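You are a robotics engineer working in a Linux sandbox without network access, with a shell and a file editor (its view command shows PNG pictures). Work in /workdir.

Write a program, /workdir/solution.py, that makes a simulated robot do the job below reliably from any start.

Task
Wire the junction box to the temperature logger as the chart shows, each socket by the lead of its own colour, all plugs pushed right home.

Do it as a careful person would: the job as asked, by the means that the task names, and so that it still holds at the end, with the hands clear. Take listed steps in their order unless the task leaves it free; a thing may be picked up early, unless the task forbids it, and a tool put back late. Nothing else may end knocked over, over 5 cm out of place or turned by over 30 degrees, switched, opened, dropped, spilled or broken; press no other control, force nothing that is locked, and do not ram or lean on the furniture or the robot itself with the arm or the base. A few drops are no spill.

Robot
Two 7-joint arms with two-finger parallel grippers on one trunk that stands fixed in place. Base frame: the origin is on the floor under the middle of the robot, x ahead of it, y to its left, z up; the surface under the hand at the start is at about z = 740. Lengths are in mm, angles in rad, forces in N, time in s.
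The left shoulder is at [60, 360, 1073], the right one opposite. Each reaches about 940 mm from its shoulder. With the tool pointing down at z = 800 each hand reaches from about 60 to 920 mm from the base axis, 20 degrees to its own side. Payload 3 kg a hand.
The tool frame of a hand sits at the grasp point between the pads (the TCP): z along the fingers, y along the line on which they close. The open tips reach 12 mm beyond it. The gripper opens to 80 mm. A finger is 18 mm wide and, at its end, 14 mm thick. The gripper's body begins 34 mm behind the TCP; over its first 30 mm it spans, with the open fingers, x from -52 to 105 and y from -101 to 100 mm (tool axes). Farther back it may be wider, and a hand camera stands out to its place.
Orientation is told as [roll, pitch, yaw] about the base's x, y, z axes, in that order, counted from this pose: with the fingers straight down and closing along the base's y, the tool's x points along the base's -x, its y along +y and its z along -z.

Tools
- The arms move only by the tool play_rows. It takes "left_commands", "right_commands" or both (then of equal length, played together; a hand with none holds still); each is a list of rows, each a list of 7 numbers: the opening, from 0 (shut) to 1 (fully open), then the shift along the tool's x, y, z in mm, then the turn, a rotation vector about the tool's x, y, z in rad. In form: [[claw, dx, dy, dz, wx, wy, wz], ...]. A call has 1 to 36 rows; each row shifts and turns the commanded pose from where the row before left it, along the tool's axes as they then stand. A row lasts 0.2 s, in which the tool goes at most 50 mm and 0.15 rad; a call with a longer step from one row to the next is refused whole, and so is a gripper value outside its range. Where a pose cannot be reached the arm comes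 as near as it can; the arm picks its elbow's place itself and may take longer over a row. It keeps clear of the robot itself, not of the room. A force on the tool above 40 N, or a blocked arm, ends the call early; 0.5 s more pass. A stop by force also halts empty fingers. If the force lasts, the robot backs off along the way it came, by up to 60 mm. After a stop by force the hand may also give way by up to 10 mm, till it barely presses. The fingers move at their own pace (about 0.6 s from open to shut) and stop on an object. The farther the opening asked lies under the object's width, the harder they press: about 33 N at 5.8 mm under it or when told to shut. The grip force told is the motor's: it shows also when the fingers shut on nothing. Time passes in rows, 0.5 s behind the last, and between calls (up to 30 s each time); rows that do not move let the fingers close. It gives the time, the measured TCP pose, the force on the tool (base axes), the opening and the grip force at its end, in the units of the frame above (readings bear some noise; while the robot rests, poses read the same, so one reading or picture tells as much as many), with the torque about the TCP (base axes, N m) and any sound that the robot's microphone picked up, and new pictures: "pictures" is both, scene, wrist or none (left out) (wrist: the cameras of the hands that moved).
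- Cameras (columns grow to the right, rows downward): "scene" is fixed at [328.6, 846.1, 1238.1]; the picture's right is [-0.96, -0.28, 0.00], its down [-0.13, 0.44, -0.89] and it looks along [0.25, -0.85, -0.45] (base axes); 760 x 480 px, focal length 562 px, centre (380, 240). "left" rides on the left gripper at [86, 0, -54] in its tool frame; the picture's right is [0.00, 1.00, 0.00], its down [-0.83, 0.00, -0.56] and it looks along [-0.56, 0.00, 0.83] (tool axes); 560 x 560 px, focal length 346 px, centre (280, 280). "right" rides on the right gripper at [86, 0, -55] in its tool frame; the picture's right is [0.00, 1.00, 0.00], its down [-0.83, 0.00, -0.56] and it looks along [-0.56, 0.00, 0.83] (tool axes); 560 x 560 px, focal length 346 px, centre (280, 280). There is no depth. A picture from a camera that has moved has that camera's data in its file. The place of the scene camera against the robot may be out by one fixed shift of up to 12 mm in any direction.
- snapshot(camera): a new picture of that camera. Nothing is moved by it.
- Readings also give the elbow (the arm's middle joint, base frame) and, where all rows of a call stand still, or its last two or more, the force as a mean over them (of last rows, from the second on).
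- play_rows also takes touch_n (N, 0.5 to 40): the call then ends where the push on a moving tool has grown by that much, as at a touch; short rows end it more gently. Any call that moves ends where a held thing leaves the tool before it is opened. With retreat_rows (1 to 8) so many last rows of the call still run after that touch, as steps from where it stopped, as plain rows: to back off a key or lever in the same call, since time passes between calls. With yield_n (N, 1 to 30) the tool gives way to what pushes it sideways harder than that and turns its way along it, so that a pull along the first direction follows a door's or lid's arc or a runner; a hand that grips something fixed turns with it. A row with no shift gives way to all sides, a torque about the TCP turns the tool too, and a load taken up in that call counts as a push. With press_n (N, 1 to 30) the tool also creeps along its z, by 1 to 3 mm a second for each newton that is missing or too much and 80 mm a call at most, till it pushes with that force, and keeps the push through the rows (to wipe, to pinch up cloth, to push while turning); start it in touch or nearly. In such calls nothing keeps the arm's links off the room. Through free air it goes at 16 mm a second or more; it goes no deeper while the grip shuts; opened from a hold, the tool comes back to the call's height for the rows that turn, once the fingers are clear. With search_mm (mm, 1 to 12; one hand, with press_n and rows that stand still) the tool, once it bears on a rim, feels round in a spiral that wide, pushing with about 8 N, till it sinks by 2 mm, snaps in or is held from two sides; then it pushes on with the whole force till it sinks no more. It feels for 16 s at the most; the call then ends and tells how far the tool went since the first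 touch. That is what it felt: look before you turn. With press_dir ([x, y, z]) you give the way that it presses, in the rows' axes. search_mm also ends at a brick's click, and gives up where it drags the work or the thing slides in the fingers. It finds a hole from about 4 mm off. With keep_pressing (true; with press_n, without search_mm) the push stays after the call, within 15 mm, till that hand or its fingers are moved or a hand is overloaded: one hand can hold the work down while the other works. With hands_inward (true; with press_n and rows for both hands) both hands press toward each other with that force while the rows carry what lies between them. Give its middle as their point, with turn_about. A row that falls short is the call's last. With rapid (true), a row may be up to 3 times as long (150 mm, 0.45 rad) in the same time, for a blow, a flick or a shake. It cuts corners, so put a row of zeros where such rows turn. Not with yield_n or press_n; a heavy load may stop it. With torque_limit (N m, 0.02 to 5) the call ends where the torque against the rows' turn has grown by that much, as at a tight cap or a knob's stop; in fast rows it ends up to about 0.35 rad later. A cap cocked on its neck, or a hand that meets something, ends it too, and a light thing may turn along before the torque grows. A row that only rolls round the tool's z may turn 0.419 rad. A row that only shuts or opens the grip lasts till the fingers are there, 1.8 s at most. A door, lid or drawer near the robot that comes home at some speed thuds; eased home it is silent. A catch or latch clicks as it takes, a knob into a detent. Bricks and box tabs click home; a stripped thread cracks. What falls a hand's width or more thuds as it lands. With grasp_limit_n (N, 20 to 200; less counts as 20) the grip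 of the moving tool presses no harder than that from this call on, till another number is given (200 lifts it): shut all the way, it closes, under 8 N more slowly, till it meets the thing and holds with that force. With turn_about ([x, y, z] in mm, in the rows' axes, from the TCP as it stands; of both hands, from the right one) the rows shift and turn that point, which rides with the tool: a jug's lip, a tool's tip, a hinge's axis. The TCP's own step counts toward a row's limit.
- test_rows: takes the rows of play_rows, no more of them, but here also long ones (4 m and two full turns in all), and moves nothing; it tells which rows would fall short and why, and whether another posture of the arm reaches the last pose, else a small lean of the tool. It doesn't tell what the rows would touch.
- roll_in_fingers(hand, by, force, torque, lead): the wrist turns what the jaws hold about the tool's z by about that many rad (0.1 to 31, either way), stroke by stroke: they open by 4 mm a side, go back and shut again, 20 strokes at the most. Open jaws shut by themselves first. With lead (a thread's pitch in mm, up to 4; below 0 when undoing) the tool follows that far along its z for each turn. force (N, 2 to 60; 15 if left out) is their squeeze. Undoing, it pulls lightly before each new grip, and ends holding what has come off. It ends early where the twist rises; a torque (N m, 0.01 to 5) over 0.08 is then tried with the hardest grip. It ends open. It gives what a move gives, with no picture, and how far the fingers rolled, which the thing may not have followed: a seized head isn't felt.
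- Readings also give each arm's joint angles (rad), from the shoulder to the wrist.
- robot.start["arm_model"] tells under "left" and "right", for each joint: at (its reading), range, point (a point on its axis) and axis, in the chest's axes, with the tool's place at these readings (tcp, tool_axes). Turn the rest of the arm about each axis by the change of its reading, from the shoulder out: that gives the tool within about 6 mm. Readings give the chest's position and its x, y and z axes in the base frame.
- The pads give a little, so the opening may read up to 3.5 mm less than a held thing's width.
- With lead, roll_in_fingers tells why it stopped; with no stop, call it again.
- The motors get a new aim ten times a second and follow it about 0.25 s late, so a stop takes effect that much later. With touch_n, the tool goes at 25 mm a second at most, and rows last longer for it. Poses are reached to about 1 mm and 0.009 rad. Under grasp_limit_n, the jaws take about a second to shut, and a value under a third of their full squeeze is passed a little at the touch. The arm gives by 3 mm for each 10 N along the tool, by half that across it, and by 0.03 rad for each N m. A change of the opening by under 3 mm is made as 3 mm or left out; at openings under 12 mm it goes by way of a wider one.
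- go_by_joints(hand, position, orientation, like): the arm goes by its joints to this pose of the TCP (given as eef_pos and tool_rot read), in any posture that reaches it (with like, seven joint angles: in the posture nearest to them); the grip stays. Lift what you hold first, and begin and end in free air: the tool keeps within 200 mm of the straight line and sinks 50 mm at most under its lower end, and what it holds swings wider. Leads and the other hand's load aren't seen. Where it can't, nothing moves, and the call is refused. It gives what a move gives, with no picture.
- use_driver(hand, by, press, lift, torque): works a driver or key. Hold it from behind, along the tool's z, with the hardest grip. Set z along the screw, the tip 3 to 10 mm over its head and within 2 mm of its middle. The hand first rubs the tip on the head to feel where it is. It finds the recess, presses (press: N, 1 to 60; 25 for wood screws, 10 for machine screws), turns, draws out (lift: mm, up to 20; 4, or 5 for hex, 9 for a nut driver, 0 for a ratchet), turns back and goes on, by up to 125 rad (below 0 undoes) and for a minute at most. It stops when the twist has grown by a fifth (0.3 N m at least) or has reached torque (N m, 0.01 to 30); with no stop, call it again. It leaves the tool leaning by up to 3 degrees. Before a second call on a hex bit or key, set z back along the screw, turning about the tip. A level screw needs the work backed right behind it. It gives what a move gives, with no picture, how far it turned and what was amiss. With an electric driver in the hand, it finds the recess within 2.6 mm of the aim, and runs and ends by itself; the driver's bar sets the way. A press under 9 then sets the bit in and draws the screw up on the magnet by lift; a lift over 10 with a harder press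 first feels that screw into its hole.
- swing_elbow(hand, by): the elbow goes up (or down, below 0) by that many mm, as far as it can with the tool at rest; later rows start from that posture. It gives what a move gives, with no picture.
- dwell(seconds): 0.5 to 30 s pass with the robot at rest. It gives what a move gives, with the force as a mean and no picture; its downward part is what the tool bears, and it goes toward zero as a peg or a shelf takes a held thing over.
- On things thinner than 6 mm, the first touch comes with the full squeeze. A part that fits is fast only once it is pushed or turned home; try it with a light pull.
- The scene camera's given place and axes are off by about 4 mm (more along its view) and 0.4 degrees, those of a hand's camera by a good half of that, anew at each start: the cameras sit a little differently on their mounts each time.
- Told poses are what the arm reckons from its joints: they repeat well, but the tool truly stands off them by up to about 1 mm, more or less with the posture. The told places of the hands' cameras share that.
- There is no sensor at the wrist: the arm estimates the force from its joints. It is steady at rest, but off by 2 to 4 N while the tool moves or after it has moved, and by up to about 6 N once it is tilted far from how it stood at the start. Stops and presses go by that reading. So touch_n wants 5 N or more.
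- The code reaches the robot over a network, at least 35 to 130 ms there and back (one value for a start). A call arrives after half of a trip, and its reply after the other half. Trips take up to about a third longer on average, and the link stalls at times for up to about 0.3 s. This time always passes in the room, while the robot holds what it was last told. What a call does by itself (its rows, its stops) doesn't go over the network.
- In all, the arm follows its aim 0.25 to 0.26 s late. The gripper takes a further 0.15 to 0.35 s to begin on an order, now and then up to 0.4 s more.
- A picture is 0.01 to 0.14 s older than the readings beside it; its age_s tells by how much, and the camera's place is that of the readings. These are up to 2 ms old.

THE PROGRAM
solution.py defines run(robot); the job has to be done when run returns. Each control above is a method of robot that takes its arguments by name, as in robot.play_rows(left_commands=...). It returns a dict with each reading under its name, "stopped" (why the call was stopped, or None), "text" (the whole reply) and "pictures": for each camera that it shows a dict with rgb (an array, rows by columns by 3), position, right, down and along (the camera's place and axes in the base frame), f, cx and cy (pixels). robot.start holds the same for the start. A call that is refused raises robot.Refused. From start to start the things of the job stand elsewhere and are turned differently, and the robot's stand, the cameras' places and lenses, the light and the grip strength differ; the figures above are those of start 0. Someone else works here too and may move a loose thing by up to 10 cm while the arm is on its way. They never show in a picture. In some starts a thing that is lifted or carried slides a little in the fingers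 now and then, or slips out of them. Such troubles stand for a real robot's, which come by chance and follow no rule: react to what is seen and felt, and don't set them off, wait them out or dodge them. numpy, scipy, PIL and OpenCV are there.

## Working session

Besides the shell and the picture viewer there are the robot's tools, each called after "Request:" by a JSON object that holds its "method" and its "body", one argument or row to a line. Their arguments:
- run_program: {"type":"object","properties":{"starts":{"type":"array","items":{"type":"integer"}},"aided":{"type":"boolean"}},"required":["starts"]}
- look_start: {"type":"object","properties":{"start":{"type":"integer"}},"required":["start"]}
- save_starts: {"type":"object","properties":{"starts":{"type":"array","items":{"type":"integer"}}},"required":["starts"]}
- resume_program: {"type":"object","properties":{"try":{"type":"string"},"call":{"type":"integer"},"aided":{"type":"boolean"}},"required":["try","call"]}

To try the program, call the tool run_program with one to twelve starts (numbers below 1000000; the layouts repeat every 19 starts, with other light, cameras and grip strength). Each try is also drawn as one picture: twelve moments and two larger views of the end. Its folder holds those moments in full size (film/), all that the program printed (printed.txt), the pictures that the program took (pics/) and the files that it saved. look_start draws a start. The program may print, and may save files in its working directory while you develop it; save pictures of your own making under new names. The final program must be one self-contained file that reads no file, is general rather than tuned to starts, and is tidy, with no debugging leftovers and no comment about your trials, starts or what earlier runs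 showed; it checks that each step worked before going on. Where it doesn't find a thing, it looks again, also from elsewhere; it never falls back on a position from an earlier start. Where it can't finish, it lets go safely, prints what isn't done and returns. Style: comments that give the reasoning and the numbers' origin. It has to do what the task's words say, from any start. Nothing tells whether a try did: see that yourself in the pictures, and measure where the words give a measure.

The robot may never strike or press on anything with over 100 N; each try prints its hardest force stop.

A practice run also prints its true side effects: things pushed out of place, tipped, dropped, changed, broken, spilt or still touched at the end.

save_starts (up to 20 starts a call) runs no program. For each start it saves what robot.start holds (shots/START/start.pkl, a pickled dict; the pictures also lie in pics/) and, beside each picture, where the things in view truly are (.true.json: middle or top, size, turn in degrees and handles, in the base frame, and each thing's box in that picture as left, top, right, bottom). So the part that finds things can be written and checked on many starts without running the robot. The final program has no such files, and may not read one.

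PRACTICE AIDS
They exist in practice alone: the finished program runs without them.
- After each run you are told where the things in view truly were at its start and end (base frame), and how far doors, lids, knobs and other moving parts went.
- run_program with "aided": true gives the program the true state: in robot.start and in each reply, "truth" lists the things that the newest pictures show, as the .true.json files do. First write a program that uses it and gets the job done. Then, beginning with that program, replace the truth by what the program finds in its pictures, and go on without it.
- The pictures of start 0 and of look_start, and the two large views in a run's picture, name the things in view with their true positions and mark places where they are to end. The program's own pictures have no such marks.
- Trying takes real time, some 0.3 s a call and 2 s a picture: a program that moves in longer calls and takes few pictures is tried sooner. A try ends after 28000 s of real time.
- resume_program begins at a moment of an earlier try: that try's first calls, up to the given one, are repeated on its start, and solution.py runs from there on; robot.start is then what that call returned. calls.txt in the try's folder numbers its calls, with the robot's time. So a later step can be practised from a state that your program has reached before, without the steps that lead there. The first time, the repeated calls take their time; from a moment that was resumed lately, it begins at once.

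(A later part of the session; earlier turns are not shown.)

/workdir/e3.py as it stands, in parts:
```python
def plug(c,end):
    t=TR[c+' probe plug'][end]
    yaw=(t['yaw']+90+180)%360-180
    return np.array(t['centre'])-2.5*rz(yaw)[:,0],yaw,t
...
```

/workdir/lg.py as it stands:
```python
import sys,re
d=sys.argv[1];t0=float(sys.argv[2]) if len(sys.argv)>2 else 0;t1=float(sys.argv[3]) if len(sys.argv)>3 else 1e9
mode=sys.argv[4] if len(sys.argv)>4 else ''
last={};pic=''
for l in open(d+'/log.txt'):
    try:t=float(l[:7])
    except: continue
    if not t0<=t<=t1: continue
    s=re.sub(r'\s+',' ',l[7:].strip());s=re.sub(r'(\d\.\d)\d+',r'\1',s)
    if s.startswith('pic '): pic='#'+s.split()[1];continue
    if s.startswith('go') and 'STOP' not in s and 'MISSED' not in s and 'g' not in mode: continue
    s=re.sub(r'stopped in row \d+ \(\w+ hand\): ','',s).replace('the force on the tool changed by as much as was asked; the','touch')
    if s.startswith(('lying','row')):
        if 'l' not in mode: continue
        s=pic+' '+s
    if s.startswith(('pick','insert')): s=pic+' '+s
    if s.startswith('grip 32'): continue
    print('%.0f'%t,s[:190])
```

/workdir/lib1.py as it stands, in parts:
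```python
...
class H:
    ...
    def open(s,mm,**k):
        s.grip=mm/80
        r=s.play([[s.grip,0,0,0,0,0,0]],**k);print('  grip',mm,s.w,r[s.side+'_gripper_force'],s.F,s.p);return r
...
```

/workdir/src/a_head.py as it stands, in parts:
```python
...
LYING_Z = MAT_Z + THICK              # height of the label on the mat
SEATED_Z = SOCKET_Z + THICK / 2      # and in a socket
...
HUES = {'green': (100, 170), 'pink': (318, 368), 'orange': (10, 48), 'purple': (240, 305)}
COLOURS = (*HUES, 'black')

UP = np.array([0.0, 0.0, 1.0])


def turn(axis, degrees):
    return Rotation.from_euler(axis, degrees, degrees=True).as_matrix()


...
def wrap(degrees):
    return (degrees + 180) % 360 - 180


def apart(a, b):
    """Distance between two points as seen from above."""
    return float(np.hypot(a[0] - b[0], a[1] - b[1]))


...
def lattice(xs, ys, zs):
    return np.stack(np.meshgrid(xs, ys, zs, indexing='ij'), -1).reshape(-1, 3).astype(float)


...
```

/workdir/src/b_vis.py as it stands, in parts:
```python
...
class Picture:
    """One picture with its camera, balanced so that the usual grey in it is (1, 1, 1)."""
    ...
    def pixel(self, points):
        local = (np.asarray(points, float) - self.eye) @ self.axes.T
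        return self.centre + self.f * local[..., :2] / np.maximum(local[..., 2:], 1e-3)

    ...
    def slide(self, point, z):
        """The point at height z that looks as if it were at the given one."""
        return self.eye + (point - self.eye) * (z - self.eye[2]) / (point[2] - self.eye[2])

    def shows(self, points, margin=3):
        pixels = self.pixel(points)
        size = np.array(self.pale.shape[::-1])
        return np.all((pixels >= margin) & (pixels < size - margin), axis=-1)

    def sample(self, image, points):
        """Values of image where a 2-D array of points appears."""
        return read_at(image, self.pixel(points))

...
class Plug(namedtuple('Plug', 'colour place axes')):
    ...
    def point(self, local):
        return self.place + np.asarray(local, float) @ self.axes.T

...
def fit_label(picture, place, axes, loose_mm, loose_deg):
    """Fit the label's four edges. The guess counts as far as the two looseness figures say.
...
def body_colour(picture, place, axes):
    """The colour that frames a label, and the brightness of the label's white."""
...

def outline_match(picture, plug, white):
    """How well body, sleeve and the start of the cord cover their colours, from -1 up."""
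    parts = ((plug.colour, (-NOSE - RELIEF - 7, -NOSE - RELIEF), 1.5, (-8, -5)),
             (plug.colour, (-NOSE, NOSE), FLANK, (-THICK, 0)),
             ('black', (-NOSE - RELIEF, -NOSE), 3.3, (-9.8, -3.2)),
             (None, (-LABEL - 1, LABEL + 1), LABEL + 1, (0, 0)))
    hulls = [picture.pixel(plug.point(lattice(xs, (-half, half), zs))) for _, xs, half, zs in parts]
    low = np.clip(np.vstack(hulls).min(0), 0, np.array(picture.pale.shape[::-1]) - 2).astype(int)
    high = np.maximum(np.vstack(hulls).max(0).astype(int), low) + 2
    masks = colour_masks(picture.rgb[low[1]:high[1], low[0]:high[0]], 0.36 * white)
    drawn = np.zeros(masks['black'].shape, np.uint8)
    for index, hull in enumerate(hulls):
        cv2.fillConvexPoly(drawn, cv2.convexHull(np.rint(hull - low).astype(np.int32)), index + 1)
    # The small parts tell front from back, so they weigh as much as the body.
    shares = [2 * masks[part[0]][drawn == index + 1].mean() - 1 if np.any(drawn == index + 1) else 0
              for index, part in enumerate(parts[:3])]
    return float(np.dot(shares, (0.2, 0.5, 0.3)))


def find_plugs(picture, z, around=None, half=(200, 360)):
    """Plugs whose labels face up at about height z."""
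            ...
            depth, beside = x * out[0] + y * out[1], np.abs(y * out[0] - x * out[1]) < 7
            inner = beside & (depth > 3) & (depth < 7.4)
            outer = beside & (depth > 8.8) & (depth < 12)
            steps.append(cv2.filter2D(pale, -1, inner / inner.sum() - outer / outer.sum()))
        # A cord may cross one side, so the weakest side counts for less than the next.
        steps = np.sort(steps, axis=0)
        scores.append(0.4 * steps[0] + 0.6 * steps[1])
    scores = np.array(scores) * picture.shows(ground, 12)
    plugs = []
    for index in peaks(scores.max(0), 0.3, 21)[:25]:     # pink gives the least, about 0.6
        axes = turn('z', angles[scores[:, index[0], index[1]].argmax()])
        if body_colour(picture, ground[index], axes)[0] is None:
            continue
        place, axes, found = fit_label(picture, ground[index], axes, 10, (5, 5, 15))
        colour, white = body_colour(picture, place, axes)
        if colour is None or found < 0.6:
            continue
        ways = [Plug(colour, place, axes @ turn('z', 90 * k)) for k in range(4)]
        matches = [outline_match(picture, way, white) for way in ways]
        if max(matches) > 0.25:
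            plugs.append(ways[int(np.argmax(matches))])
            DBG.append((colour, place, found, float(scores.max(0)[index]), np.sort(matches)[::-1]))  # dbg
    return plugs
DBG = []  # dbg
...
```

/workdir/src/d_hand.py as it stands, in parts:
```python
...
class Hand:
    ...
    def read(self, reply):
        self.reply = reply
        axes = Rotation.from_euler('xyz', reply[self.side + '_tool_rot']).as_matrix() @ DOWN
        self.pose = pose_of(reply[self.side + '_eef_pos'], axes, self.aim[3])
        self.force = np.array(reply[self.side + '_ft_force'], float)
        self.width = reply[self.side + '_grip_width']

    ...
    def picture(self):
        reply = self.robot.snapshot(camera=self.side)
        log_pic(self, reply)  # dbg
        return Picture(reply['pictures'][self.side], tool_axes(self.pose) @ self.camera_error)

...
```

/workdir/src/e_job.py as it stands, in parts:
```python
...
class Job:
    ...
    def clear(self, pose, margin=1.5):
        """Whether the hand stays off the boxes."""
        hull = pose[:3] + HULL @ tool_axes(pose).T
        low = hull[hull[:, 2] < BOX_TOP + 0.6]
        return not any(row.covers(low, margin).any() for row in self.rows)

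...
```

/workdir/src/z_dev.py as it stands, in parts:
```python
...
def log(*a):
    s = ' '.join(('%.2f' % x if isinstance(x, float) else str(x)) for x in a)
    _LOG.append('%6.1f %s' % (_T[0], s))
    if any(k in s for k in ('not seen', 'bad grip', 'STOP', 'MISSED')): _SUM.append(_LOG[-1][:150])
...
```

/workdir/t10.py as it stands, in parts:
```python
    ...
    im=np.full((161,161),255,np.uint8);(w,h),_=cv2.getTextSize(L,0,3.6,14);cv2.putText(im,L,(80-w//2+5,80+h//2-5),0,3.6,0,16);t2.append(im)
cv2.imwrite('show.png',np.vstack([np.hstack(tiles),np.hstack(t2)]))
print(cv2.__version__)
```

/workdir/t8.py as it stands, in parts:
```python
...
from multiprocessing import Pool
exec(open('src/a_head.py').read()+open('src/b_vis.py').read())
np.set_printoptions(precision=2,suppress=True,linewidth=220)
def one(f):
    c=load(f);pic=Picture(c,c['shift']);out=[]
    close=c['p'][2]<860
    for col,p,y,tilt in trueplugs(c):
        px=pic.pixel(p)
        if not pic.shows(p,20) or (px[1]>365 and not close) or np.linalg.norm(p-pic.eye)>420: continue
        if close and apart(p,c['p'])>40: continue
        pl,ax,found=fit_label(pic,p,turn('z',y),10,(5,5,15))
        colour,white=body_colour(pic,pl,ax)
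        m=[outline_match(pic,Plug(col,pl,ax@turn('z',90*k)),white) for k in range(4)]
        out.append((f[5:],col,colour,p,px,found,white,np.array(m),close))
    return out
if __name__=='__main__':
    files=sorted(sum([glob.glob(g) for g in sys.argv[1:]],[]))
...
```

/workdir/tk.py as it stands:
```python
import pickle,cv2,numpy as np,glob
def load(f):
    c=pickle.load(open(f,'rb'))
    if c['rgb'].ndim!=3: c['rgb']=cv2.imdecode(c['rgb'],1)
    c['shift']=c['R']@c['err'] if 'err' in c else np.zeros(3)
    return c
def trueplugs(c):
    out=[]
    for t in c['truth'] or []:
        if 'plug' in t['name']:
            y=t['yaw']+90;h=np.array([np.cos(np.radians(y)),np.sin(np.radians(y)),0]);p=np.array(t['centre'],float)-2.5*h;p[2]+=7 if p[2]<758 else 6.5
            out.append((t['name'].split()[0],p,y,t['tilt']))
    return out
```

```bash
cd /workdir && python3 lg.py runs/007_start9 905 1075 lg | cut -c1-200 | grep -v "row junction"; grep -n "above 40\|40 N\|blocked" runs/007_start9/log.txt | cut -c1-400 | head
```

```text
906 go right [ 509.3 -255.6 804.6 -89.7 0. 0. ] miss [-0.3 0.7 0.9 -0.2 -0.1 0.1] F [ 1.1 -0.9 0.4] w 31.7 str 378 q7 100
906 #126 pick: seen [ 509.9 -259.6 762.4] -89.6 tilt [ 0. -0.1] expected [ 509.3 -258.6 763. ] -89.7
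907 go right [ 509.8 -256.1 778.6 -89.6 0. 0. ] miss [ 0.3 0.1 0.1 -0.2 -0.2 -0.1] F [-0.3 -1. 1.1] w 31.7 str 384 q7 98
909 go right STOP touch [ 509.8 -256.1 762.6 -89.6 0. 0. ] miss [ 0.6 0.6 12.4 -0.2 -0.1 0. ] F [-0.3 -0.5 1. ] w 31.7 str 388 q7 98
911 go right [ 510.5 -255.5 815. -89.9 -0.1 0. ] miss [-0.5 -0.4 -0.4 0. -0.1 0. ] F [ 1.7 -0.6 -0.2] w 31.7 str 378 q7 100
915 go right [ 480. -480. 950. 0. 0. 0.] miss [ 1.5 -0.1 -0.1 -0. -0.3 0.0] F [ 1.2 -2.1 -0.2] w 31.7 str 359 q7 -12
917 go left [584.8 276.0 975. 0. 0. 0. ] miss [ 0.9 0.3 0. 0.2 -0.0 0.1] F [ 0. -0.7 1.7] w 79.9 str 457 q7 17
917 #127 lying orange 514,342/90
917 == connect orange junction box 2
917 direct left 0
924 go left [513.6 338.5 804.6 90.3 0. 0. ] miss [-0.2 -0.7 -0.3 0.2 -0.1 0. ] F [-0.9 -0.9 0. ] w 32.0 str 371 q7 114
924 #128 pick: seen [513.4 343.0 762.0] 90.1 tilt [-0. 0.2] expected [513.5 341.5 763. ] 90.3
925 go left [513.4 339.1 778.6 90.1 0. 0. ] miss [-0.0 -0.3 0.8 0.3 -0.1 0. ] F [ 1.3 -0.5 0. ] w 32.0 str 376 q7 113
927 go left [513.4 339.1 762.6 90.1 0. 0. ] miss [ 0.5 -0.5 0.9 0.3 -0.1 0. ] F [ 0.2 -0.5 0.4] w 32.0 str 380 q7 103
927 grip 0 24.1 [ 0.1 -1. 1.9]
930 go left STOP the held thing left the tool; the commanded pose is now the [644.0 275.9 799.7 0.1 -0.1 -0.3] miss [-129.3 62.7 0.3 88.9 0.1 0.2] F [ 1.2 -0.9 1.2] w 0.0 str 507 q7 99
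932 go left [514.7 338.6 840. 89.1 0. -0.1] miss [-0.2 0.5 -0.5 0. -0.0 0. ] F [ 0.7 -0.4 -0.4] w 32.0 str 368 q7 96
936 go left [584.1 276.0 975. 0. 0. 0. ] miss [ 0.3 -0.5 -0.2 -0.1 0.1 0.1] F [ 0.8 -1.7 0.6] w 79.9 str 456 q7 10
936 #129 lying orange 515,343/90; black 706,158/-90
939 go left [549.1 301.0 950. 0. 0. 0. ] miss [-0.3 0.1 0.1 -0.1 0.1 0.1] F [ 2.2 -0.9 0.6] w 79.9 str 413 q7 7
939 #130 lying orange 514,343/90
939 == connect orange junction box 2
939 direct left 0
946 go left [514.5 340.1 804.6 90.2 0. 0. ] miss [-0.1 0.1 -0.1 0.2 0. 0.1] F [ 1.6 -0.8 0. ] w 32.3 str 372 q7 100
946 #131 pick: seen [514.3 344.2 762.1] 90.3 tilt [-0.4 0.0] expected [514.4 343.1 763. ] 90.2
947 go left [514.3 340.4 778.6 90.3 0. 0. ] miss [-0.1 -1.0 -0.1 0.0 -0. 0.1] F [ 1.1 0.1 -0.6] w 32.3 str 377 q7 102
949 go left [514.3 340.4 762.6 90.3 0. 0. ] miss [-0.0 -0.6 -0.1 0.2 0. 0.1] F [ 0.4 -0.5 -0.5] w 32.3 str 381 q7 103
949 grip 0 24.4 [ 0.5 -0.5 -0.2]
954 go left [644.0 275.9 799.0 0.3 0.4 0.0] miss [-0.1 -0.5 -0.1 0.2 0.0 0.0] F [-0.1 -0.3 0.5] w 24.1 str 505 q7 28
955 go left [644.0 275.9 781.0 0.3 0.4 0.0] miss [-0.1 -0.2 0.4 0.3 0.0 0.0] F [ 1.1 -0.8 -0.6] w 24.1 str 508 q7 29
955 #132 insert: held [-4.6 0.3 0.5] [ 0.3 -0.0 0.1] holes 0.9 socket [709.2 276.1 774.5] [-0.1 -0.0 -0.4] 0.0
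956 go left [652.8 275.5 781.6 0.5 -0.0 0.1] miss [-0.1 0.1 -0.1 0.1 -0.1 -0.1] F [0.3 0. 1.1] w 24.1 str 518 q7 28
956 #133 insert: held [-4.6 0.3 0.4] [0.2 0.0 0. ] holes 0.9 socket [709.5 276.0 774.4] [ 0.1 -0.1 -0.5] 0.4
958 go left [670.2 275.5 781.3 0.4 0.0 0. ] miss [-0.4 -0.9 0.0 0.2 -0.3 -0. ] F [ 0.5 -0.1 0.5] w 24.1 str 535 q7 28
960 go left [678.2 275.5 781.3 0.4 0.0 0. ] miss [-0.8 -0.4 0.6 0.1 -0.1 0.1] F [-3.6 -0.9 4.8] w 24.1 str 543 q7 27
960 push 5.0 depth 4.2 [-3.6 -0.9 4.8]
962 go left [688.7 275.5 781.3 0.4 0.0 0. ] miss [-2.0 -0.6 0.7 0.1 -0.1 0.1] F [-6.2 -1. 4.2] w 24.1 str 553 q7 27 ['heard: snap']
962 push 15.5 depth 13.5 [-6.2 -1. 4.2] SNAP
962 go left [686.7 275.5 781.3 0.4 0.0 0. ] miss [ 0. -0.6 0.7 0.1 -0.1 0.1] F [-0.5 -1.1 2.4] w 24.1 str 551 q7 27
965 go left [686.7 275.5 821.3 0.4 0.0 0. ] miss [-0.3 0.3 -0.4 0.1 -0.1 0.1] F [ 1.1 -1.1 0.2] w 32.3 str 546 q7 25
967 go left [584.4 276.1 975. 0. 0. 0. ] miss [-0.5 -0.3 -0.6 0.1 0.2 0. ] F [ 1.2 -0.4 0.3] w 79.9 str 456 q7 12
967 #134 lying black 706,158/-90
970 go left [585.1 275.8 975. 0. 0. 0. ] miss [-0.4 -0.5 0.5 0.1 0.1 0. ] F [ 0.9 -1.1 0.1] w 79.9 str 457 q7 12
970 #135 lying
974 go left [480. 480. 950. 0. 0. 0.] miss [-0.8 0. -0.3 0. -0.1 0. ] F [ 1.7 -1. 0.2] w 79.9 str 359 q7 -21
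978 go right [ 581.7 -107.5 975. 0. 0. 0. ] miss [-2.3 1.7 0.2 0.5 -0.2 0.1] F [ 1.5 -2.9 -0.4] w 79.9 str 504 q7 25
978 #136 row logger [706.9 29.8 775. ] -0.1 {}
978 #136 lying orange 509,-245/-89; green 576,-156/-86; purple 553,-190/-87; black 548,-249/-76; pink 612,-195/-96
981 go right [ 581.5 -107.6 975. 0. 0. 0. ] miss [-1.3 1.0 0.2 0.5 -0.2 0.1] F [ 0.9 -1.2 -1.1] w 79.9 str 503 q7 25
981 #137 row logger [706.7 30.1 775. ] -0.1 {}
981 #137 lying orange 509,-245/-89; green 576,-155/-86; purple 553,-190/-87; black 548,-249/-76; pink 612,-195/-96
981 == connect pink logger 0
981 resting place [ 619.6 -190.9 763. ] -21.1 cost 37.4 way 8.9
981 move aside right [ 611.2 -191.9 765.5 -96.1 0. 5.7]
989 go right [ 611.2 -191.9 807.5 -96.1 0. 5.7] miss [-1.5 1.7 0.9 0.3 -0.1 -0.2] F [ 0.3 -2.8 -1.9] w 32.0 str 475 q7 108
989 #138 pick: seen [ 612.4 -195.7 762.7] -96.1 tilt [0.2 0.3] expected [ 611.6 -194.9 763. ] -96.1
990 go right [ 612.1 -192.4 781.5 -96.1 0. 5.7] miss [-1.1 1.0 0.3 0.3 -0.1 -0.2] F [ 1.7 -0.4 0.5] w 32.0 str 480 q7 103
992 go right STOP touch [ 612.1 -192.4 765.5 -96.1 0. 5.7] miss [-0.2 1.3 5.0 0.3 -0.1 -0.3] F [ 2.9 -2.7 2.2] w 32.0 str 483 q7 103
992 grip 0 23.8 [ 2. -2.2 3.7]
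995 go right STOP the held thing left the tool; the commanded pose is now the [ 615.3 -191.3 788.6 -20.8 -0.1 5.3] miss [ -3.6 -0.4 0.5 -59.1 0.2 0.3] F [-1. -1. -0.5] w 0.0 str 488 q7 89
998 go right [ 611.7 -191.8 829.1 -79.9 0.1 5.7] miss [-0.2 -0.2 -0.7 -0.1 0. 0. ] F [ 1.4 -1.1 0.3] w 32.0 str 471 q7 90
1001 go right [ 599.6 -190.9 950. 0. 0. 0. ] miss [ 0.7 0.1 0.5 -0.0 0.2 -0.1] F [-0.7 -2. 0.6] w 79.9 str 485 q7 17
1001 #139 row logger [706.8 29.4 775. ] -0.0 {}
1001 #139 lying orange 510,-245/-89; green 580,-155/-84; purple 553,-190/-87; black 549,-249/-76; pink 614,-199/-85
1004 go right [ 581.7 -108.0 975. 0. 0. 0. ] miss [-0.0 -0.2 0.6 0.2 -0. 0. ] F [ 0.9 -2.6 -2. ] w 79.9 str 503 q7 26
1004 #140 row logger [706.5 29.9 775. ] -0.1 {}
1004 #140 lying orange 509,-245/-89; purple 553,-190/-88; green 579,-154/-85; black 548,-249/-76; pink 614,-199/-85
1004 == connect pink logger 0
1004 resting place [ 621.7 -194.6 763. ] -25.1 cost 28.7 way 8.9
1004 move aside right [ 612.8 -195.7 765.5 -85.1 0. 5.7]
1012 go right [ 612.8 -195.7 807.5 -85.1 0. 5.7] miss [-0.5 0.4 0.8 0.1 -0.1 -0.1] F [ 0.3 -3.4 0.4] w 32.3 str 474 q7 95
1012 #141 pick: seen [ 615. -198.6 762.9] -84.8 tilt [0.0 0.0] expected [ 613.7 -198.6 763. ] -85.1
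1014 go right [ 614.0 -195.7 781.5 -84.8 0. 5.7] miss [-0.2 0.0 0.0 -0.0 -0.1 -0.2] F [ 0.5 -1.3 1. ] w 32.3 str 479 q7 94
1016 go right [ 614.0 -195.7 765.5 -84.8 0. 5.7] miss [ 0.1 0.3 -0.2 -0.0 -0.1 -0.1] F [ 0.1 -1.3 -1.9] w 32.3 str 483 q7 94
1016 grip 0 24.4 [ 0.3 -1.3 -2.1]
1020 go right [ 618.6 -193.7 783.5 -25.1 0. 5.7] miss [-0.6 0.5 -0.0 -0.2 -0.1 0.0] F [ 0.4 -2.7 -2.4] w 24.4 str 490 q7 39
1021 go right [ 618.5 -193.6 777.3 -25.2 -0.0 5.7] miss [-0.5 0.2 -0.9 0.2 0.2 -0.0] F [ 1.2 -2. -0.3] w 24.4 str 491 q7 39
1023 go right [ 618.5 -193.6 765.3 -25.2 -0.0 5.7] miss [-0.3 -0.0 0.0 0. 0.0 -0.0] F [ 1. -0.5 0.9] w 24.4 str 493 q7 39
1025 go right [ 618.5 -193.6 805.3 -25.2 -0.0 5.7] miss [-0.6 -0.0 -0.7 0. 0.0 -0.0] F [-0.8 -0.8 -0.8] w 32.3 str 486 q7 39
1028 go right [ 601.7 -194.6 950. 0. 0. 0. ] miss [-0.2 0.0 -1. 0. -0.1 -0.1] F [ 1. -1.6 -0.6] w 79.9 str 486 q7 19
1028 #142 lying orange 510,-245/-90; purple 553,-190/-87; green 580,-154/-84; black 549,-249/-76; pink 625,-197/-46
1032 go right [ 581.2 -107.5 975. 0. 0. 0. ] miss [-0.6 0.3 -0.3 0. -0.1 -0.1] F [ 1.1 -0.8 0.3] w 79.9 str 503 q7 29
1032 #143 row logger [706.5 29.9 775. ] -0.1 {}
1032 #143 lying orange 509,-245/-89; purple 553,-190/-88; green 579,-154/-84; black 548,-249/-76; pink 624,-198/-46
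1032 == connect pink logger 0
1032 resting place [ 620.3 -197.6 763. ] -31.1 cost 8.5 way 4.0
1032 move aside right [ 621.5 -194.6 764.2 -46.1 12. 0. ]
1038 go right [ 621.5 -194.6 806.2 -46.1 12. 0. ] miss [-0.2 -0.0 0.4 -0.0 0.0 -0.1] F [ 1.6 -1.6 0.2] w 32.3 str 484 q7 84
1038 #144 pick: seen [ 624.2 -196.9 765.0] -46.0 tilt [-6.9 -0.2] expected [ 624.3 -197.6 763. ] -46.1
1040 go right [ 623.1 -195.8 780.8 -46.0 12. 1.2] miss [-0.2 -0.7 -0.1 -0.1 -0.0 -0.0] F [ 2.1 -1.2 0.4] w 32.3 str 486 q7 85
1042 go right STOP touch [ 623.1 -195.8 764.8 -46.0 12. 1.2] miss [-0.1 0.2 -0.7 -0.2 -0.0 -0.0] F [ 0.2 -1.6 1.7] w 32.3 str 490 q7 86
1042 grip 0 24.1 [ 0.2 -1.7 1.6]
1045 go right [ 616.4 -195.3 782.1 -31.3 11.9 1.1] miss [ 0.0 -0.8 0.4 0.1 0.1 -0. ] F [ 0.7 -1.8 -0.2] w 24.1 str 473 q7 73
1046 go right [ 616.4 -195.7 778.2 -31.3 12.0 1.1] miss [ 0.3 -0.2 -0.3 0. 0.0 -0. ] F [-0.2 -1. -1.7] w 24.1 str 474 q7 73
1048 go right [ 616.4 -195.7 766.2 -31.3 12.0 1.1] miss [ 0.6 -0.0 0.3 0. 0.0 -0. ] F [ 0.5 -2.9 -0.2] w 24.1 str 477 q7 74
1050 go right [ 616.4 -195.7 806.2 -31.3 12.0 1.1] miss [ 0.4 -0.2 -0.2 0. 0.0 -0. ] F [ 1.9 -1.2 -1.6] w 32.3 str 468 q7 71
1053 go right [ 600.3 -197.6 950. 0. 0. 0. ] miss [ 0.3 0.4 0.2 0.2 -0. 0.1] F [ 0.1 -0.8 0.8] w 79.9 str 484 q7 19
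1053 #145 lying orange 509,-245/-90; purple 553,-190/-88; black 548,-249/-77; pink 619,-198/-43
1056 go right [ 581.2 -107.5 975. 0. 0. 0. ] miss [-0.0 0.3 0.1 0.2 -0. 0. ] F [ 0.7 -1.4 0.9] w 79.9 str 503 q7 29
1056 #146 row logger [706.8 29.8 775. ] -0.1 {}
1056 #146 lying orange 509,-245/-89; purple 553,-190/-87; black 548,-249/-76; pink 619,-199/-42
1056 == connect pink logger 0
1056 direct left 0
1062 go right [ 480. -480. 950. 0. 0. 0.] miss [ 1.3 0.1 0.3 0.2 -0. 0.1] F [ 1.3 -2.3 -1.1] w 79.9 str 359 q7 -16
1067 go left [ 616.7 -196.6 804.6 -42.2 0. 0. ] miss [-1.0 -0.7 -1.2 0.1 -0.4 0.1] F [ 0.6 -1.5 0.7] w 32.3 str 702 q7 14
1067 #147 pick: seen [ 619.3 -197.4 765.3 ] -42.1 tilt [-7.8 -0.1] expected [ 618.9 -198.6 763. ] -42.2
1068 go left [ 618.8 -196.8 778.6 -42.1 0. 0. ] miss [-1. 0.0 -0.7 -0.0 -0. 0. ] F [ 1.1 -1.4 0.4] w 32.3 str 706 q7 13
1070 go left [ 618.8 -196.8 762.6 -42.1 0. 0. ] miss [-1.3 -0.2 -0.2 -0.0 0.1 0. ] F [ 0.6 -0.8 2.3] w 32.3 str 708 q7 13
1070 grip 0 24.1 [ 2. -1.2 1.6]
```

```bash
cd /workdir && head -c 600 runs/007_start9/calls.txt; echo; grep -v "as much as was asked" runs/007_start9/calls.txt | grep -i "stop" | cut -c1-300 | head; python3 - <<'EOF'
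import re,numpy as np
for l in open('runs/007_start9/log.txt'):
    m=re.search(r'F \[([^\]]*)\]',l)
    if m:
        f=np.array(m.group(1).split(),float)
        if np.linalg.norm(f)>14: print(l[:260].rstrip())
EOF
grep -o "stopped in row [0-9]* ([a-z]* hand): .\{40\}" runs/007_start9/log.txt | cut -d: -f2 | sort | uniq -c
```

```text
1 2.8 s play_rows
2 4.2 s play_rows
3 4.3 s snapshot
4 7.3 s play_rows
5 7.5 s snapshot
6 11.2 s play_rows
7 14.6 s play_rows
8 14.7 s snapshot
9 19.0 s play_rows
10 19.1 s snapshot
11 23.0 s play_rows
12 23.1 s snapshot
13 26.9 s play_rows
14 28.9 s play_rows
15 29.0 s snapshot
16 33.0 s play_rows
17 33.1 s snapshot
18 37.9 s play_rows
19 38.0 s snapshot
20 40.4 s play_rows
21 40.5 s snapshot
22 44.4 s play_rows
23 47.6 s play_rows
24 47.7 s snapshot
25 52.7 s play_rows
26 56.0 s play_rows
27 56.1 s snapshot
28 61.0 s play_rows
29 63.5 s play_rows
30 63.6 s snapshot
31 67.7 s play_rows
32 69.
 656.5      go left  [687.9  220.26 781.7    0.17  -0.61   0.22] miss [-4.7  -0.36 -0.1   0.11 -0.31  0.06] F [-14.2   3.3   4.8] w 24.10 str 564 q7 37
     79  the force on the tool changed by as much
      2  the held thing left the tool; the comman
```

```bash
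cd /workdir && python3 - <<'EOF'
s=open('src/a_head.py').read()
s=s.replace("""COLOURS = (*HUES, 'black')
""","""COLOURS = (*HUES, 'black')
# The letters K, N, S, E and J on their labels, as pen strokes through (y, x) in a plug's frame.
LETTERS = {'green': ((-4, -5), (-4, 5), (-4, 2), (3.5, -5), (-1, -1), (4, 5)),
           'pink': ((-4, 5), (-4, -5), (4, 5), (4, -5)),
           'orange': ((3.5, -3.5), (0, -5), (-3.5, -3), (-2, -1), (2.5, 1), (3.5, 3), (0, 5), (-4, 3)),
           'purple': ((4, -5), (-3.5, -5), (-3.5, 0), (3.5, 0), (-3.5, 0), (-3.5, 5), (4, 5)),
           'black': ((-0.5, -5), (2, -5), (2, 3), (-0.5, 5), (-3.5, 3))}
""")
open('src/a_head.py','w').write(s)
s=open('src/b_vis.py').read()
s=s.replace('''def outline_match(''','''def letter_match(picture, plug):
    """How well the label shows its letter the right way up, from -1 to 1."""
    steps = np.arange(-26, 27) / 4
    stroke = np.rint(np.array(LETTERS[plug.colour]) * 4 + 26).astype(np.int32)
    ink = cv2.blur(cv2.polylines(np.zeros((53, 53)), [stroke], False, 1, 8), (7, 7))
    seen = picture.sample(picture.bright, plug.point(lattice(steps, steps, [0])).reshape(53, 53, 3))
    return float(-np.corrcoef(ink.ravel(), seen.ravel())[0, 1])


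def outline_match(''')
open('src/b_vis.py','w').write(s)
s=open('t8.py').read()
s=s.replace("out.append((f[5:],col,colour,p,px,found,white,np.array(m),close))","L=[letter_match(pic,Plug(col,pl,ax@turn('z',90*k))) for k in range(4)]\n        out.append((f[5:],col,colour,p,px,found,white,np.array(m),close,np.array(L)))")
s+="""        L=np.array([x[9] for x in r]);T=L+0.4*m
        print('    letter',np.percentile(L[:,0],[0,1,5,25,50]),'others',np.median(L,0),'total margin',np.percentile(T[:,0]-T[:,1:].max(1),[0,1,5,25,50]),'total',np.percentile(T[:,0],[0,1,5,25,50]))
"""
open('t8.py','w').write(s)
EOF
time python3 t8.py 'runs/007_start8/p*.pkl' 'runs/007_start9/p*.pkl'
```

```text
green 436 of 440 colour ok 435 match pct [-0.18  0.29  0.42  0.5   0.55] margin [-0.24  0.04  0.21  0.29  0.46]
    letter [-0.28  0.38  0.65  0.94  0.95] others [0.95 0.35 0.13 0.27] total margin [-0.28  0.2   0.49  0.69  0.78] total [-0.35  0.54  0.73  1.15  1.17]
pink 328 of 414 colour ok 320 match pct [0.11 0.17 0.45 0.57 0.63] margin [-0.05  0.04  0.19  0.29  0.42]
    letter [0.11 0.12 0.85 0.91 0.92] others [0.92 0.23 0.92 0.23] total margin [-0.02  0.13  0.18  0.24  0.27] total [0.15 0.2  1.1  1.15 1.17]
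orange 388 of 414 colour ok 388 match pct [-0.11  0.32  0.37  0.53  0.7 ] margin [-0.14  0.09  0.15  0.33  0.59]
    letter [0.08 0.15 0.32 0.81 0.84] others [0.84 0.2  0.8  0.2 ] total margin [-0.07  0.01  0.1   0.24  0.31] total [0.21 0.29 0.51 1.05 1.11]
purple 449 of 462 colour ok 445 match pct [-0.49 -0.23 -0.18  0.08  0.53] margin [-0.37 -0.08  0.05  0.18  0.37]
    letter [0.07 0.25 0.28 0.85 0.9 ] others [ 0.9  -0.18  0.51 -0.19] total margin [-0.19  0.02  0.27  0.44  0.61] total [0.06 0.32 0.47 0.87 1.07]
black 429 of 441 colour ok 429 match pct [0.53 0.55 0.59 0.68 0.78] margin [-0.21 -0.14 -0.1   0.05  0.36]
    letter [0.69 0.71 0.76 0.91 0.93] others [ 0.93 -0.04  0.33 -0.1 ] total margin [0.46 0.49 0.58 0.72 0.79] total [1.03 1.05 1.09 1.19 1.23]
real	0m51.375s
user	1m34.677s
sys	0m3.745s
```

```bash
cd /workdir && cat > t9.py <<'EOF'
import sys
from tk import *
exec(open('src/a_head.py').read()+open('src/b_vis.py').read())
np.set_printoptions(precision=2,suppress=True,linewidth=220)
res=pickle.load(open('t8.pkl','rb'))
bad=[x for x in res if x[5]<0.6 or x[9][0]<0.6]
import random;random.seed(1);random.shuffle(bad)
tiles=[];cnt={}
for f,col,colour,p,px,found,white,m,close,L in bad:
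    key=(col,tuple(np.round(p/10)),close)
    cnt[key]=cnt.get(key,0)+1
    if cnt[key]>2: continue
    c=load('runs/'+f);pic=Picture(c,c['shift'])
    r=int(35*346/np.linalg.norm(p-pic.eye))
    M=np.array([[100/r,0,100-px[0]*100/r],[0,100/r,100-px[1]*100/r]])
    t=cv2.warpAffine(np.ascontiguousarray(c['rgb'][...,::-1]),M,(200,200),flags=cv2.INTER_CUBIC)
    cv2.circle(t,(100,100),2,(0,0,255),-1)
    cv2.putText(t,f[9:-4]+' %.2f'%found,(2,12),0,0.45,(0,255,255),1);cv2.putText(t,str(L),(2,195),0,0.42,(0,255,255),1)
    tiles.append(t)
print(len(bad),len(tiles));tiles=tiles[:40]
while len(tiles)%8: tiles.append(0*tiles[0])
cv2.imwrite('show.png',np.vstack([np.hstack(tiles[i:i+8]) for i in range(0,len(tiles),8)]))
EOF
python3 t9.py
```

```text
269 28
```

View /workdir/show.png

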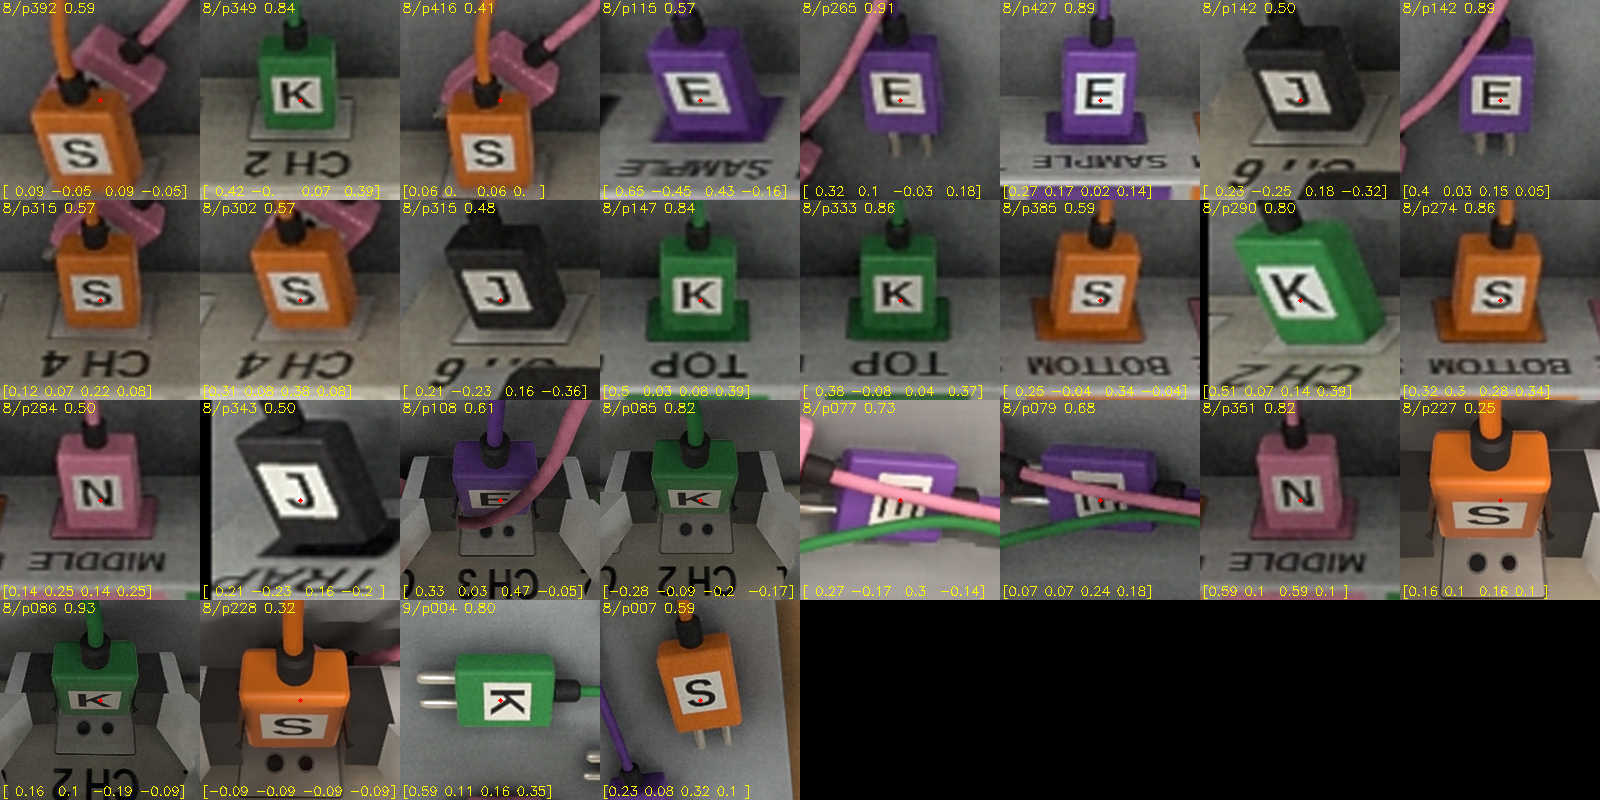

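```bash
cd /workdir && python3 - <<'EOF'
s=open('src/b_vis.py').read()
s=s.replace('''        matches = [outline_match(picture, way, white) for way in ways]
        if max(matches) > 0.25:
''','''        # A clear plug gives 1.1. N and S look the same either way up; the outline settles that.
        matches = [letter_match(picture, way) + 0.4 * outline_match(picture, way, white) for way in ways]
        if max(matches) > 0.45:
''')
open('src/b_vis.py','w').write(s)
EOF
cat > t11.py <<'EOF'
# full detector against truth on run pictures
import sys,time
from tk import *
from multiprocessing import Pool
exec(open('src/a_head.py').read()+open('src/b_vis.py').read())
np.set_printoptions(precision=2,suppress=True,linewidth=220)
def one(f):
    c=load(f);pic=Picture(c,c['shift']);out=[];DBG.clear()
    close=c['p'][2]<860
    tr=trueplugs(c)
    if c['R'][2,2]>-0.9: return []
    if close:
        tr=[t for t in tr if apart(t[1],c['p'])<25]
        if not tr: return []
        ps=find_plugs(pic,tr[0][1][2],tr[0][1],(40,40))
    else: ps=find_plugs(pic,(LYING_Z+SEATED_Z)/2)
    used=set()
    for col,p,y,tilt in tr:
        m=[i for i,q in enumerate(ps) if q.colour==col and apart(pic.slide(q.place,p[2]),p)<12]
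        px=pic.pixel(p)
        if not m:
            if pic.shows(p,25) and (px[1]<365 or close) and np.linalg.norm(p-pic.eye)<430: out.append(('MISS',f[5:],col,p,px,None))
            continue
        q=ps[m[0]];used.add(m[0]);d=DBG[m[0]]
        e=np.r_[wrap(q.yaw-y),d[2],d[3],d[4][0],d[4][0]-d[4][1]]
        out.append(('BAD' if abs(e[0])>8 else 'ok',f[5:],col,p,px,e))
    if not close:
        for i,q in enumerate(ps):
            if i not in used and not any(q.colour==t[0] and apart(pic.slide(q.place,t[1][2]),t[1])<15 for t in tr): out.append(('FALSE',f[5:],q.colour,q.place,pic.pixel(q.place),DBG[i][4]))
    return out
if __name__=='__main__':
    files=sorted(sum([glob.glob(g) for g in sys.argv[1:]],[]))
    res=sum(Pool(2).map(one,files),[])
    pickle.dump(res,open('t11.pkl','wb'))
    for col in COLOURS:
        r=[x for x in res if x[2]==col];e=np.array([x[5] for x in r if x[0]=='ok'])
        print(col,{k:sum(x[0]==k for x in r) for k in ('ok','MISS','BAD','FALSE')},'min',e.min(0),'1%',np.percentile(e,1,axis=0),'med',np.median(e,0))
    tiles=[];cnt={}
    for k,f,col,p,px,e in res:
        if k=='ok': continue
        key=(k,col,tuple(np.round(p/10)));cnt[key]=cnt.get(key,0)+1
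        if cnt[key]>2: continue
        c=load('runs/'+f);pic=Picture(c,c['shift'])
        r=int(40*346/np.linalg.norm(p-pic.eye))
        M=np.array([[100/r,0,100-px[0]*100/r],[0,100/r,100-px[1]*100/r]])
        t=cv2.warpAffine(np.ascontiguousarray(c['rgb'][...,::-1]),M,(200,200),flags=cv2.INTER_CUBIC)
        cv2.circle(t,(100,100),2,(0,0,255),-1)
        cv2.putText(t,f[9:-4]+' '+k+' '+col,(2,12),0,0.45,(0,255,255),1);cv2.putText(t,str(e),(2,195),0,0.36,(0,255,255),1)
        tiles.append(t)
    print(len(tiles));tiles=tiles[:40]
    while len(tiles)%8: tiles.append(0*tiles[0])
    if tiles: cv2.imwrite('show.png',np.vstack([np.hstack(tiles[i:i+8]) for i in range(0,len(tiles),8)]))
EOF
time OMP_NUM_THREADS=1 python3 t11.py 'runs/007_start8/p*.pkl' 'runs/007_start9/p*.pkl'
```

```text
green {'ok': 450, 'MISS': 0, 'BAD': 0, 'FALSE': 0} min [-1.85  0.77  0.84  0.6   0.5 ] 1% [-1.6   0.95  0.94  1.09  0.62] med [-0.22  1.    1.3   1.17  0.78]
pink {'ok': 354, 'MISS': 91, 'BAD': 0, 'FALSE': 0} min [-4.84  0.82  0.32  0.8   0.08] 1% [-3.47  0.94  0.4   0.9   0.11] med [-0.32  1.    0.6   1.17  0.27]
orange {'ok': 445, 'MISS': 0, 'BAD': 0, 'FALSE': 1} min [-2.47  0.75  0.98  0.95  0.18] 1% [-1.8   1.    1.28  0.99  0.19] med [-0.14  1.    1.97  1.1   0.29]
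purple {'ok': 517, 'MISS': 5, 'BAD': 1, 'FALSE': 0} min [-4.34  0.8   0.8   0.51  0.03] 1% [-3.03  0.89  0.85  0.63  0.37] med [-0.07  1.    1.32  1.08  0.62]
black {'ok': 473, 'MISS': 0, 'BAD': 0, 'FALSE': 6} min [-1.48  0.73  0.48  1.    0.4 ] 1% [-1.17  1.    0.75  1.14  0.58] med [-0.1   1.    1.08  1.23  0.79]
15
real	4m44.520s
user	9m3.663s
sys	0m9.760s
```

View /workdir/show.png

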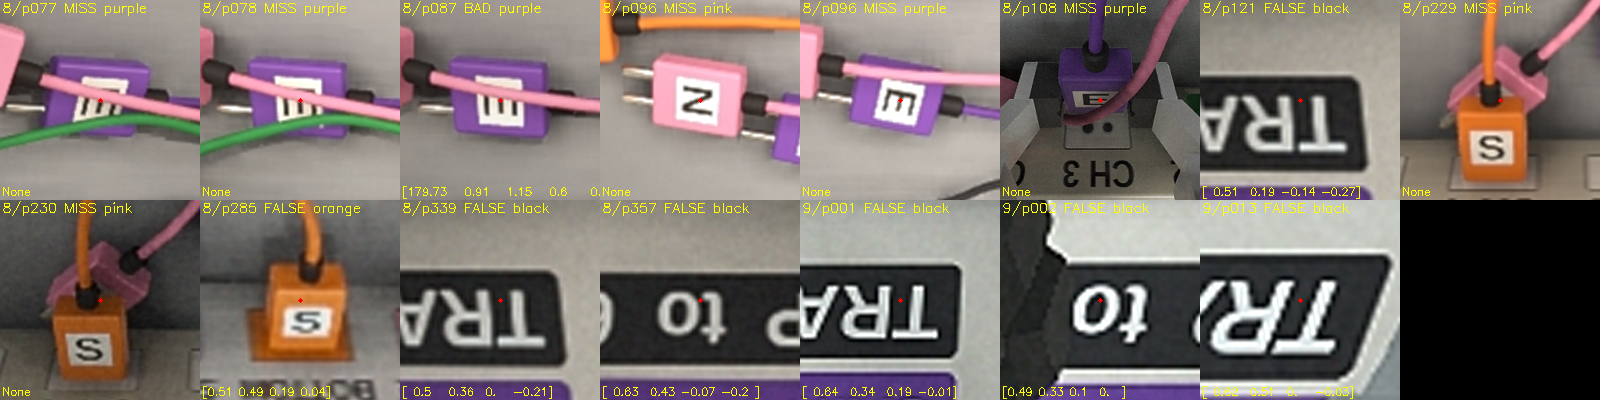

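```bash
cd /workdir && python3 - <<'EOF'
from tk import *
exec(open('src/a_head.py').read()+open('src/b_vis.py').read().replace("    plugs = []\n","    plugs = [];global SC;SC=(scores.max(0),ground)\n"))
np.set_printoptions(precision=2,suppress=True,linewidth=220)
c=load('runs/007_start8/p096.pkl');pic=Picture(c,c['shift'])
ps=find_plugs(pic,(LYING_Z+SEATED_Z)/2)
for col,p,y,tilt in trueplugs(c):
    if col in('pink','purple') and p[1]<0:
        q=pic.slide(p,(LYING_Z+SEATED_Z)/2);d=np.linalg.norm(SC[1]-q,axis=2)
        print(col,p,pic.pixel(p),'score',SC[0][d<6].max() if (d<6).any() else None,'ground',SC[1][0,0],SC[1][-1,-1])
        pl,ax,found=fit_label(pic,p,turn('z',y),10,(5,5,15));print(found,body_colour(pic,pl,ax))
EOF
```

```text
pink [ 639.26 -110.51  765.5 ] [243.72 183.66] score 0.33352548 ground [ 528.46 -441.9   772.25] [928.46 278.1  772.25]
1.0 (None, np.float32(1.6101307))
purple [655.52 -63.55 763.  ] [300.99 201.47] score 0.74299824 ground [ 528.46 -441.9   772.25] [928.46 278.1  772.25]
1.0 ('purple', np.float32(1.610422))
```

```bash
cd /workdir && cat > t12.py <<'EOF'
from tk import *
from multiprocessing import Pool
exec(open('src/a_head.py').read()+open('src/b_vis.py').read())
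np.set_printoptions(precision=2,suppress=True,linewidth=220)
def one(f):
    c=load(f);pic=Picture(c,c['shift']);out=[]
    for col,p,y,tilt in trueplugs(c):
        px=pic.pixel(p)
        if col not in('pink','black') or not pic.shows(p,25) or px[1]>365: continue
        pl,ax,found=fit_label(pic,p,turn('z',y),10,(5,5,15))
        if found<0.8 or letter_match(pic,Plug(col,pl,ax))<0.7: continue
        frame = lattice(np.arange(-11, 12), np.arange(-11, 12), [0]);frame = pl + frame[np.abs(frame).max(1) >= 10] @ ax.T
        hsv=cv2.cvtColor(pic.sample(pic.rgb,frame[None]),cv2.COLOR_RGB2HSV)[0]
        raw=np.median(pic.sample(c['rgb'],frame[None])[0],0)
        out.append((col,f[5:],np.median(hsv,0),raw,body_colour(pic,pl,ax)))
    return out
if __name__=='__main__':
    files=sorted(glob.glob('runs/007*/p*.pkl')[::2]+['runs/007_start8/p096.pkl']+glob.glob('runs/005*/*.pkl'))
    res=sum(Pool(2).map(one,files),[])
    r=sorted([x for x in res if x[0]=='pink'],key=lambda x:x[2][1]);print(len(r))
    for x in r[:12]:print(x)
    r=sorted([x for x in res if x[0]=='black'],key=lambda x:-x[2][1]);print(len(r))
    for x in r[:4]:print(x)
    r=sorted([x for x in res if x[0]=='black'],key=lambda x:-x[2][2]/x[4][1])
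    for x in r[:6]:print(x,x[2][2]/x[4][1])
EOF
python3 t12.py
```

```text
222
('pink', '007_start8/p067.pkl', array([319.18,   0.24,   1.36], dtype=float32), array([255., 182., 203.]), ('pink', np.float32(1.5642573)))
('pink', '007_start8/p096.pkl', array([319.58,   0.25,   1.4 ], dtype=float32), array([254., 179., 202.]), (None, np.float32(1.6101307)))
('pink', '007_start8/p104.pkl', array([325.22,   0.25,   1.4 ], dtype=float32), array([255., 179., 200.]), ('pink', np.float32(1.5900538)))
('pink', '007_start8/p081.pkl', array([320.84,   0.26,   1.38], dtype=float32), array([255., 177., 198.]), ('pink', np.float32(1.6100976)))
('pink', '007_start8/p154.pkl', array([326.54,   0.27,   1.29], dtype=float32), array([254., 173., 194.]), ('pink', np.float32(1.4757816)))
('pink', '007_start8/p106.pkl', array([328.06,   0.29,   1.5 ], dtype=float32), array([254., 167., 187.]), ('pink', np.float32(1.7261436)))
('pink', '007_start8/p077.pkl', array([327.97,   0.3 ,   1.47], dtype=float32), array([246., 161., 180.]), ('pink', np.float32(1.6782773)))
('pink', '007_start9/p139.pkl', array([332.71,   0.3 ,   1.38], dtype=float32), array([253., 171., 200.]), ('pink', np.float32(1.4474957)))
('pink', '007_start8/p064.pkl', array([330.5 ,   0.3 ,   1.49], dtype=float32), array([240., 156., 175.]), ('pink', np.float32(1.6799347)))
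('pink', '007_start8/p068.pkl', array([335.5 ,   0.31,   1.38], dtype=float32), array([254., 164., 185.]), ('pink', np.float32(1.5001434)))
('pink', '007_start8/p087.pkl', array([336.02,   0.32,   1.51], dtype=float32), array([237., 151., 170.]), ('pink', np.float32(1.626476)))
('pink', '007_start9/p012.pkl', array([330.62,   0.32,   1.37], dtype=float32), array([252., 163., 190.]), ('pink', np.float32(1.511307)))
277
('black', '007_start8/p240.pkl', array([27.91,  0.09,  0.28], dtype=float32), array([50., 44., 39.]), ('black', np.float32(1.1884811)))
('black', '007_start8/p267.pkl', array([28.36,  0.09,  0.27], dtype=float32), array([47., 42., 37.]), ('black', np.float32(1.1699805)))
('black', '007_start8/p193.pkl', array([38.92,  0.09,  0.34], dtype=float32), array([38., 37., 33.]), ('black', np.float32(1.5404043)))
('black', '007_start8/p345.pkl', array([27.39,  0.09,  0.28], dtype=float32), array([47. , 41.5, 37. ]), ('black', np.float32(1.1888351)))
('black', '007_start9/p139.pkl', array([256.76,   0.03,   0.45], dtype=float32), array([79.5, 78. , 77. ]), ('black', np.float32(1.4483957))) 0.31138152
('black', '007_start9/p076.pkl', array([237.64,   0.03,   0.55], dtype=float32), array([69. , 69. , 68.5]), ('black', np.float32(1.8181067))) 0.30157802
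('black', '007_start9/p080.pkl', array([234.01,   0.03,   0.55], dtype=float32), array([65., 65., 64.]), ('black', np.float32(1.8146318))) 0.3008169
('black', '007_start9/p084.pkl', array([243.14,   0.03,   0.54], dtype=float32), array([65., 64., 64.]), ('black', np.float32(1.802446))) 0.30047336
('black', '005_start11/hover_black.pkl', array([16.39,  0.04,  0.5 ], dtype=float32), array([72. , 65.5, 60. ]), ('black', np.float32(1.7512994))) 0.28661144
('black', '005_start0/hover_black.pkl', array([33.69,  0.04,  0.5 ], dtype=float32), array([61., 59., 55.]), ('black', np.float32(1.7628399))) 0.28144908
```

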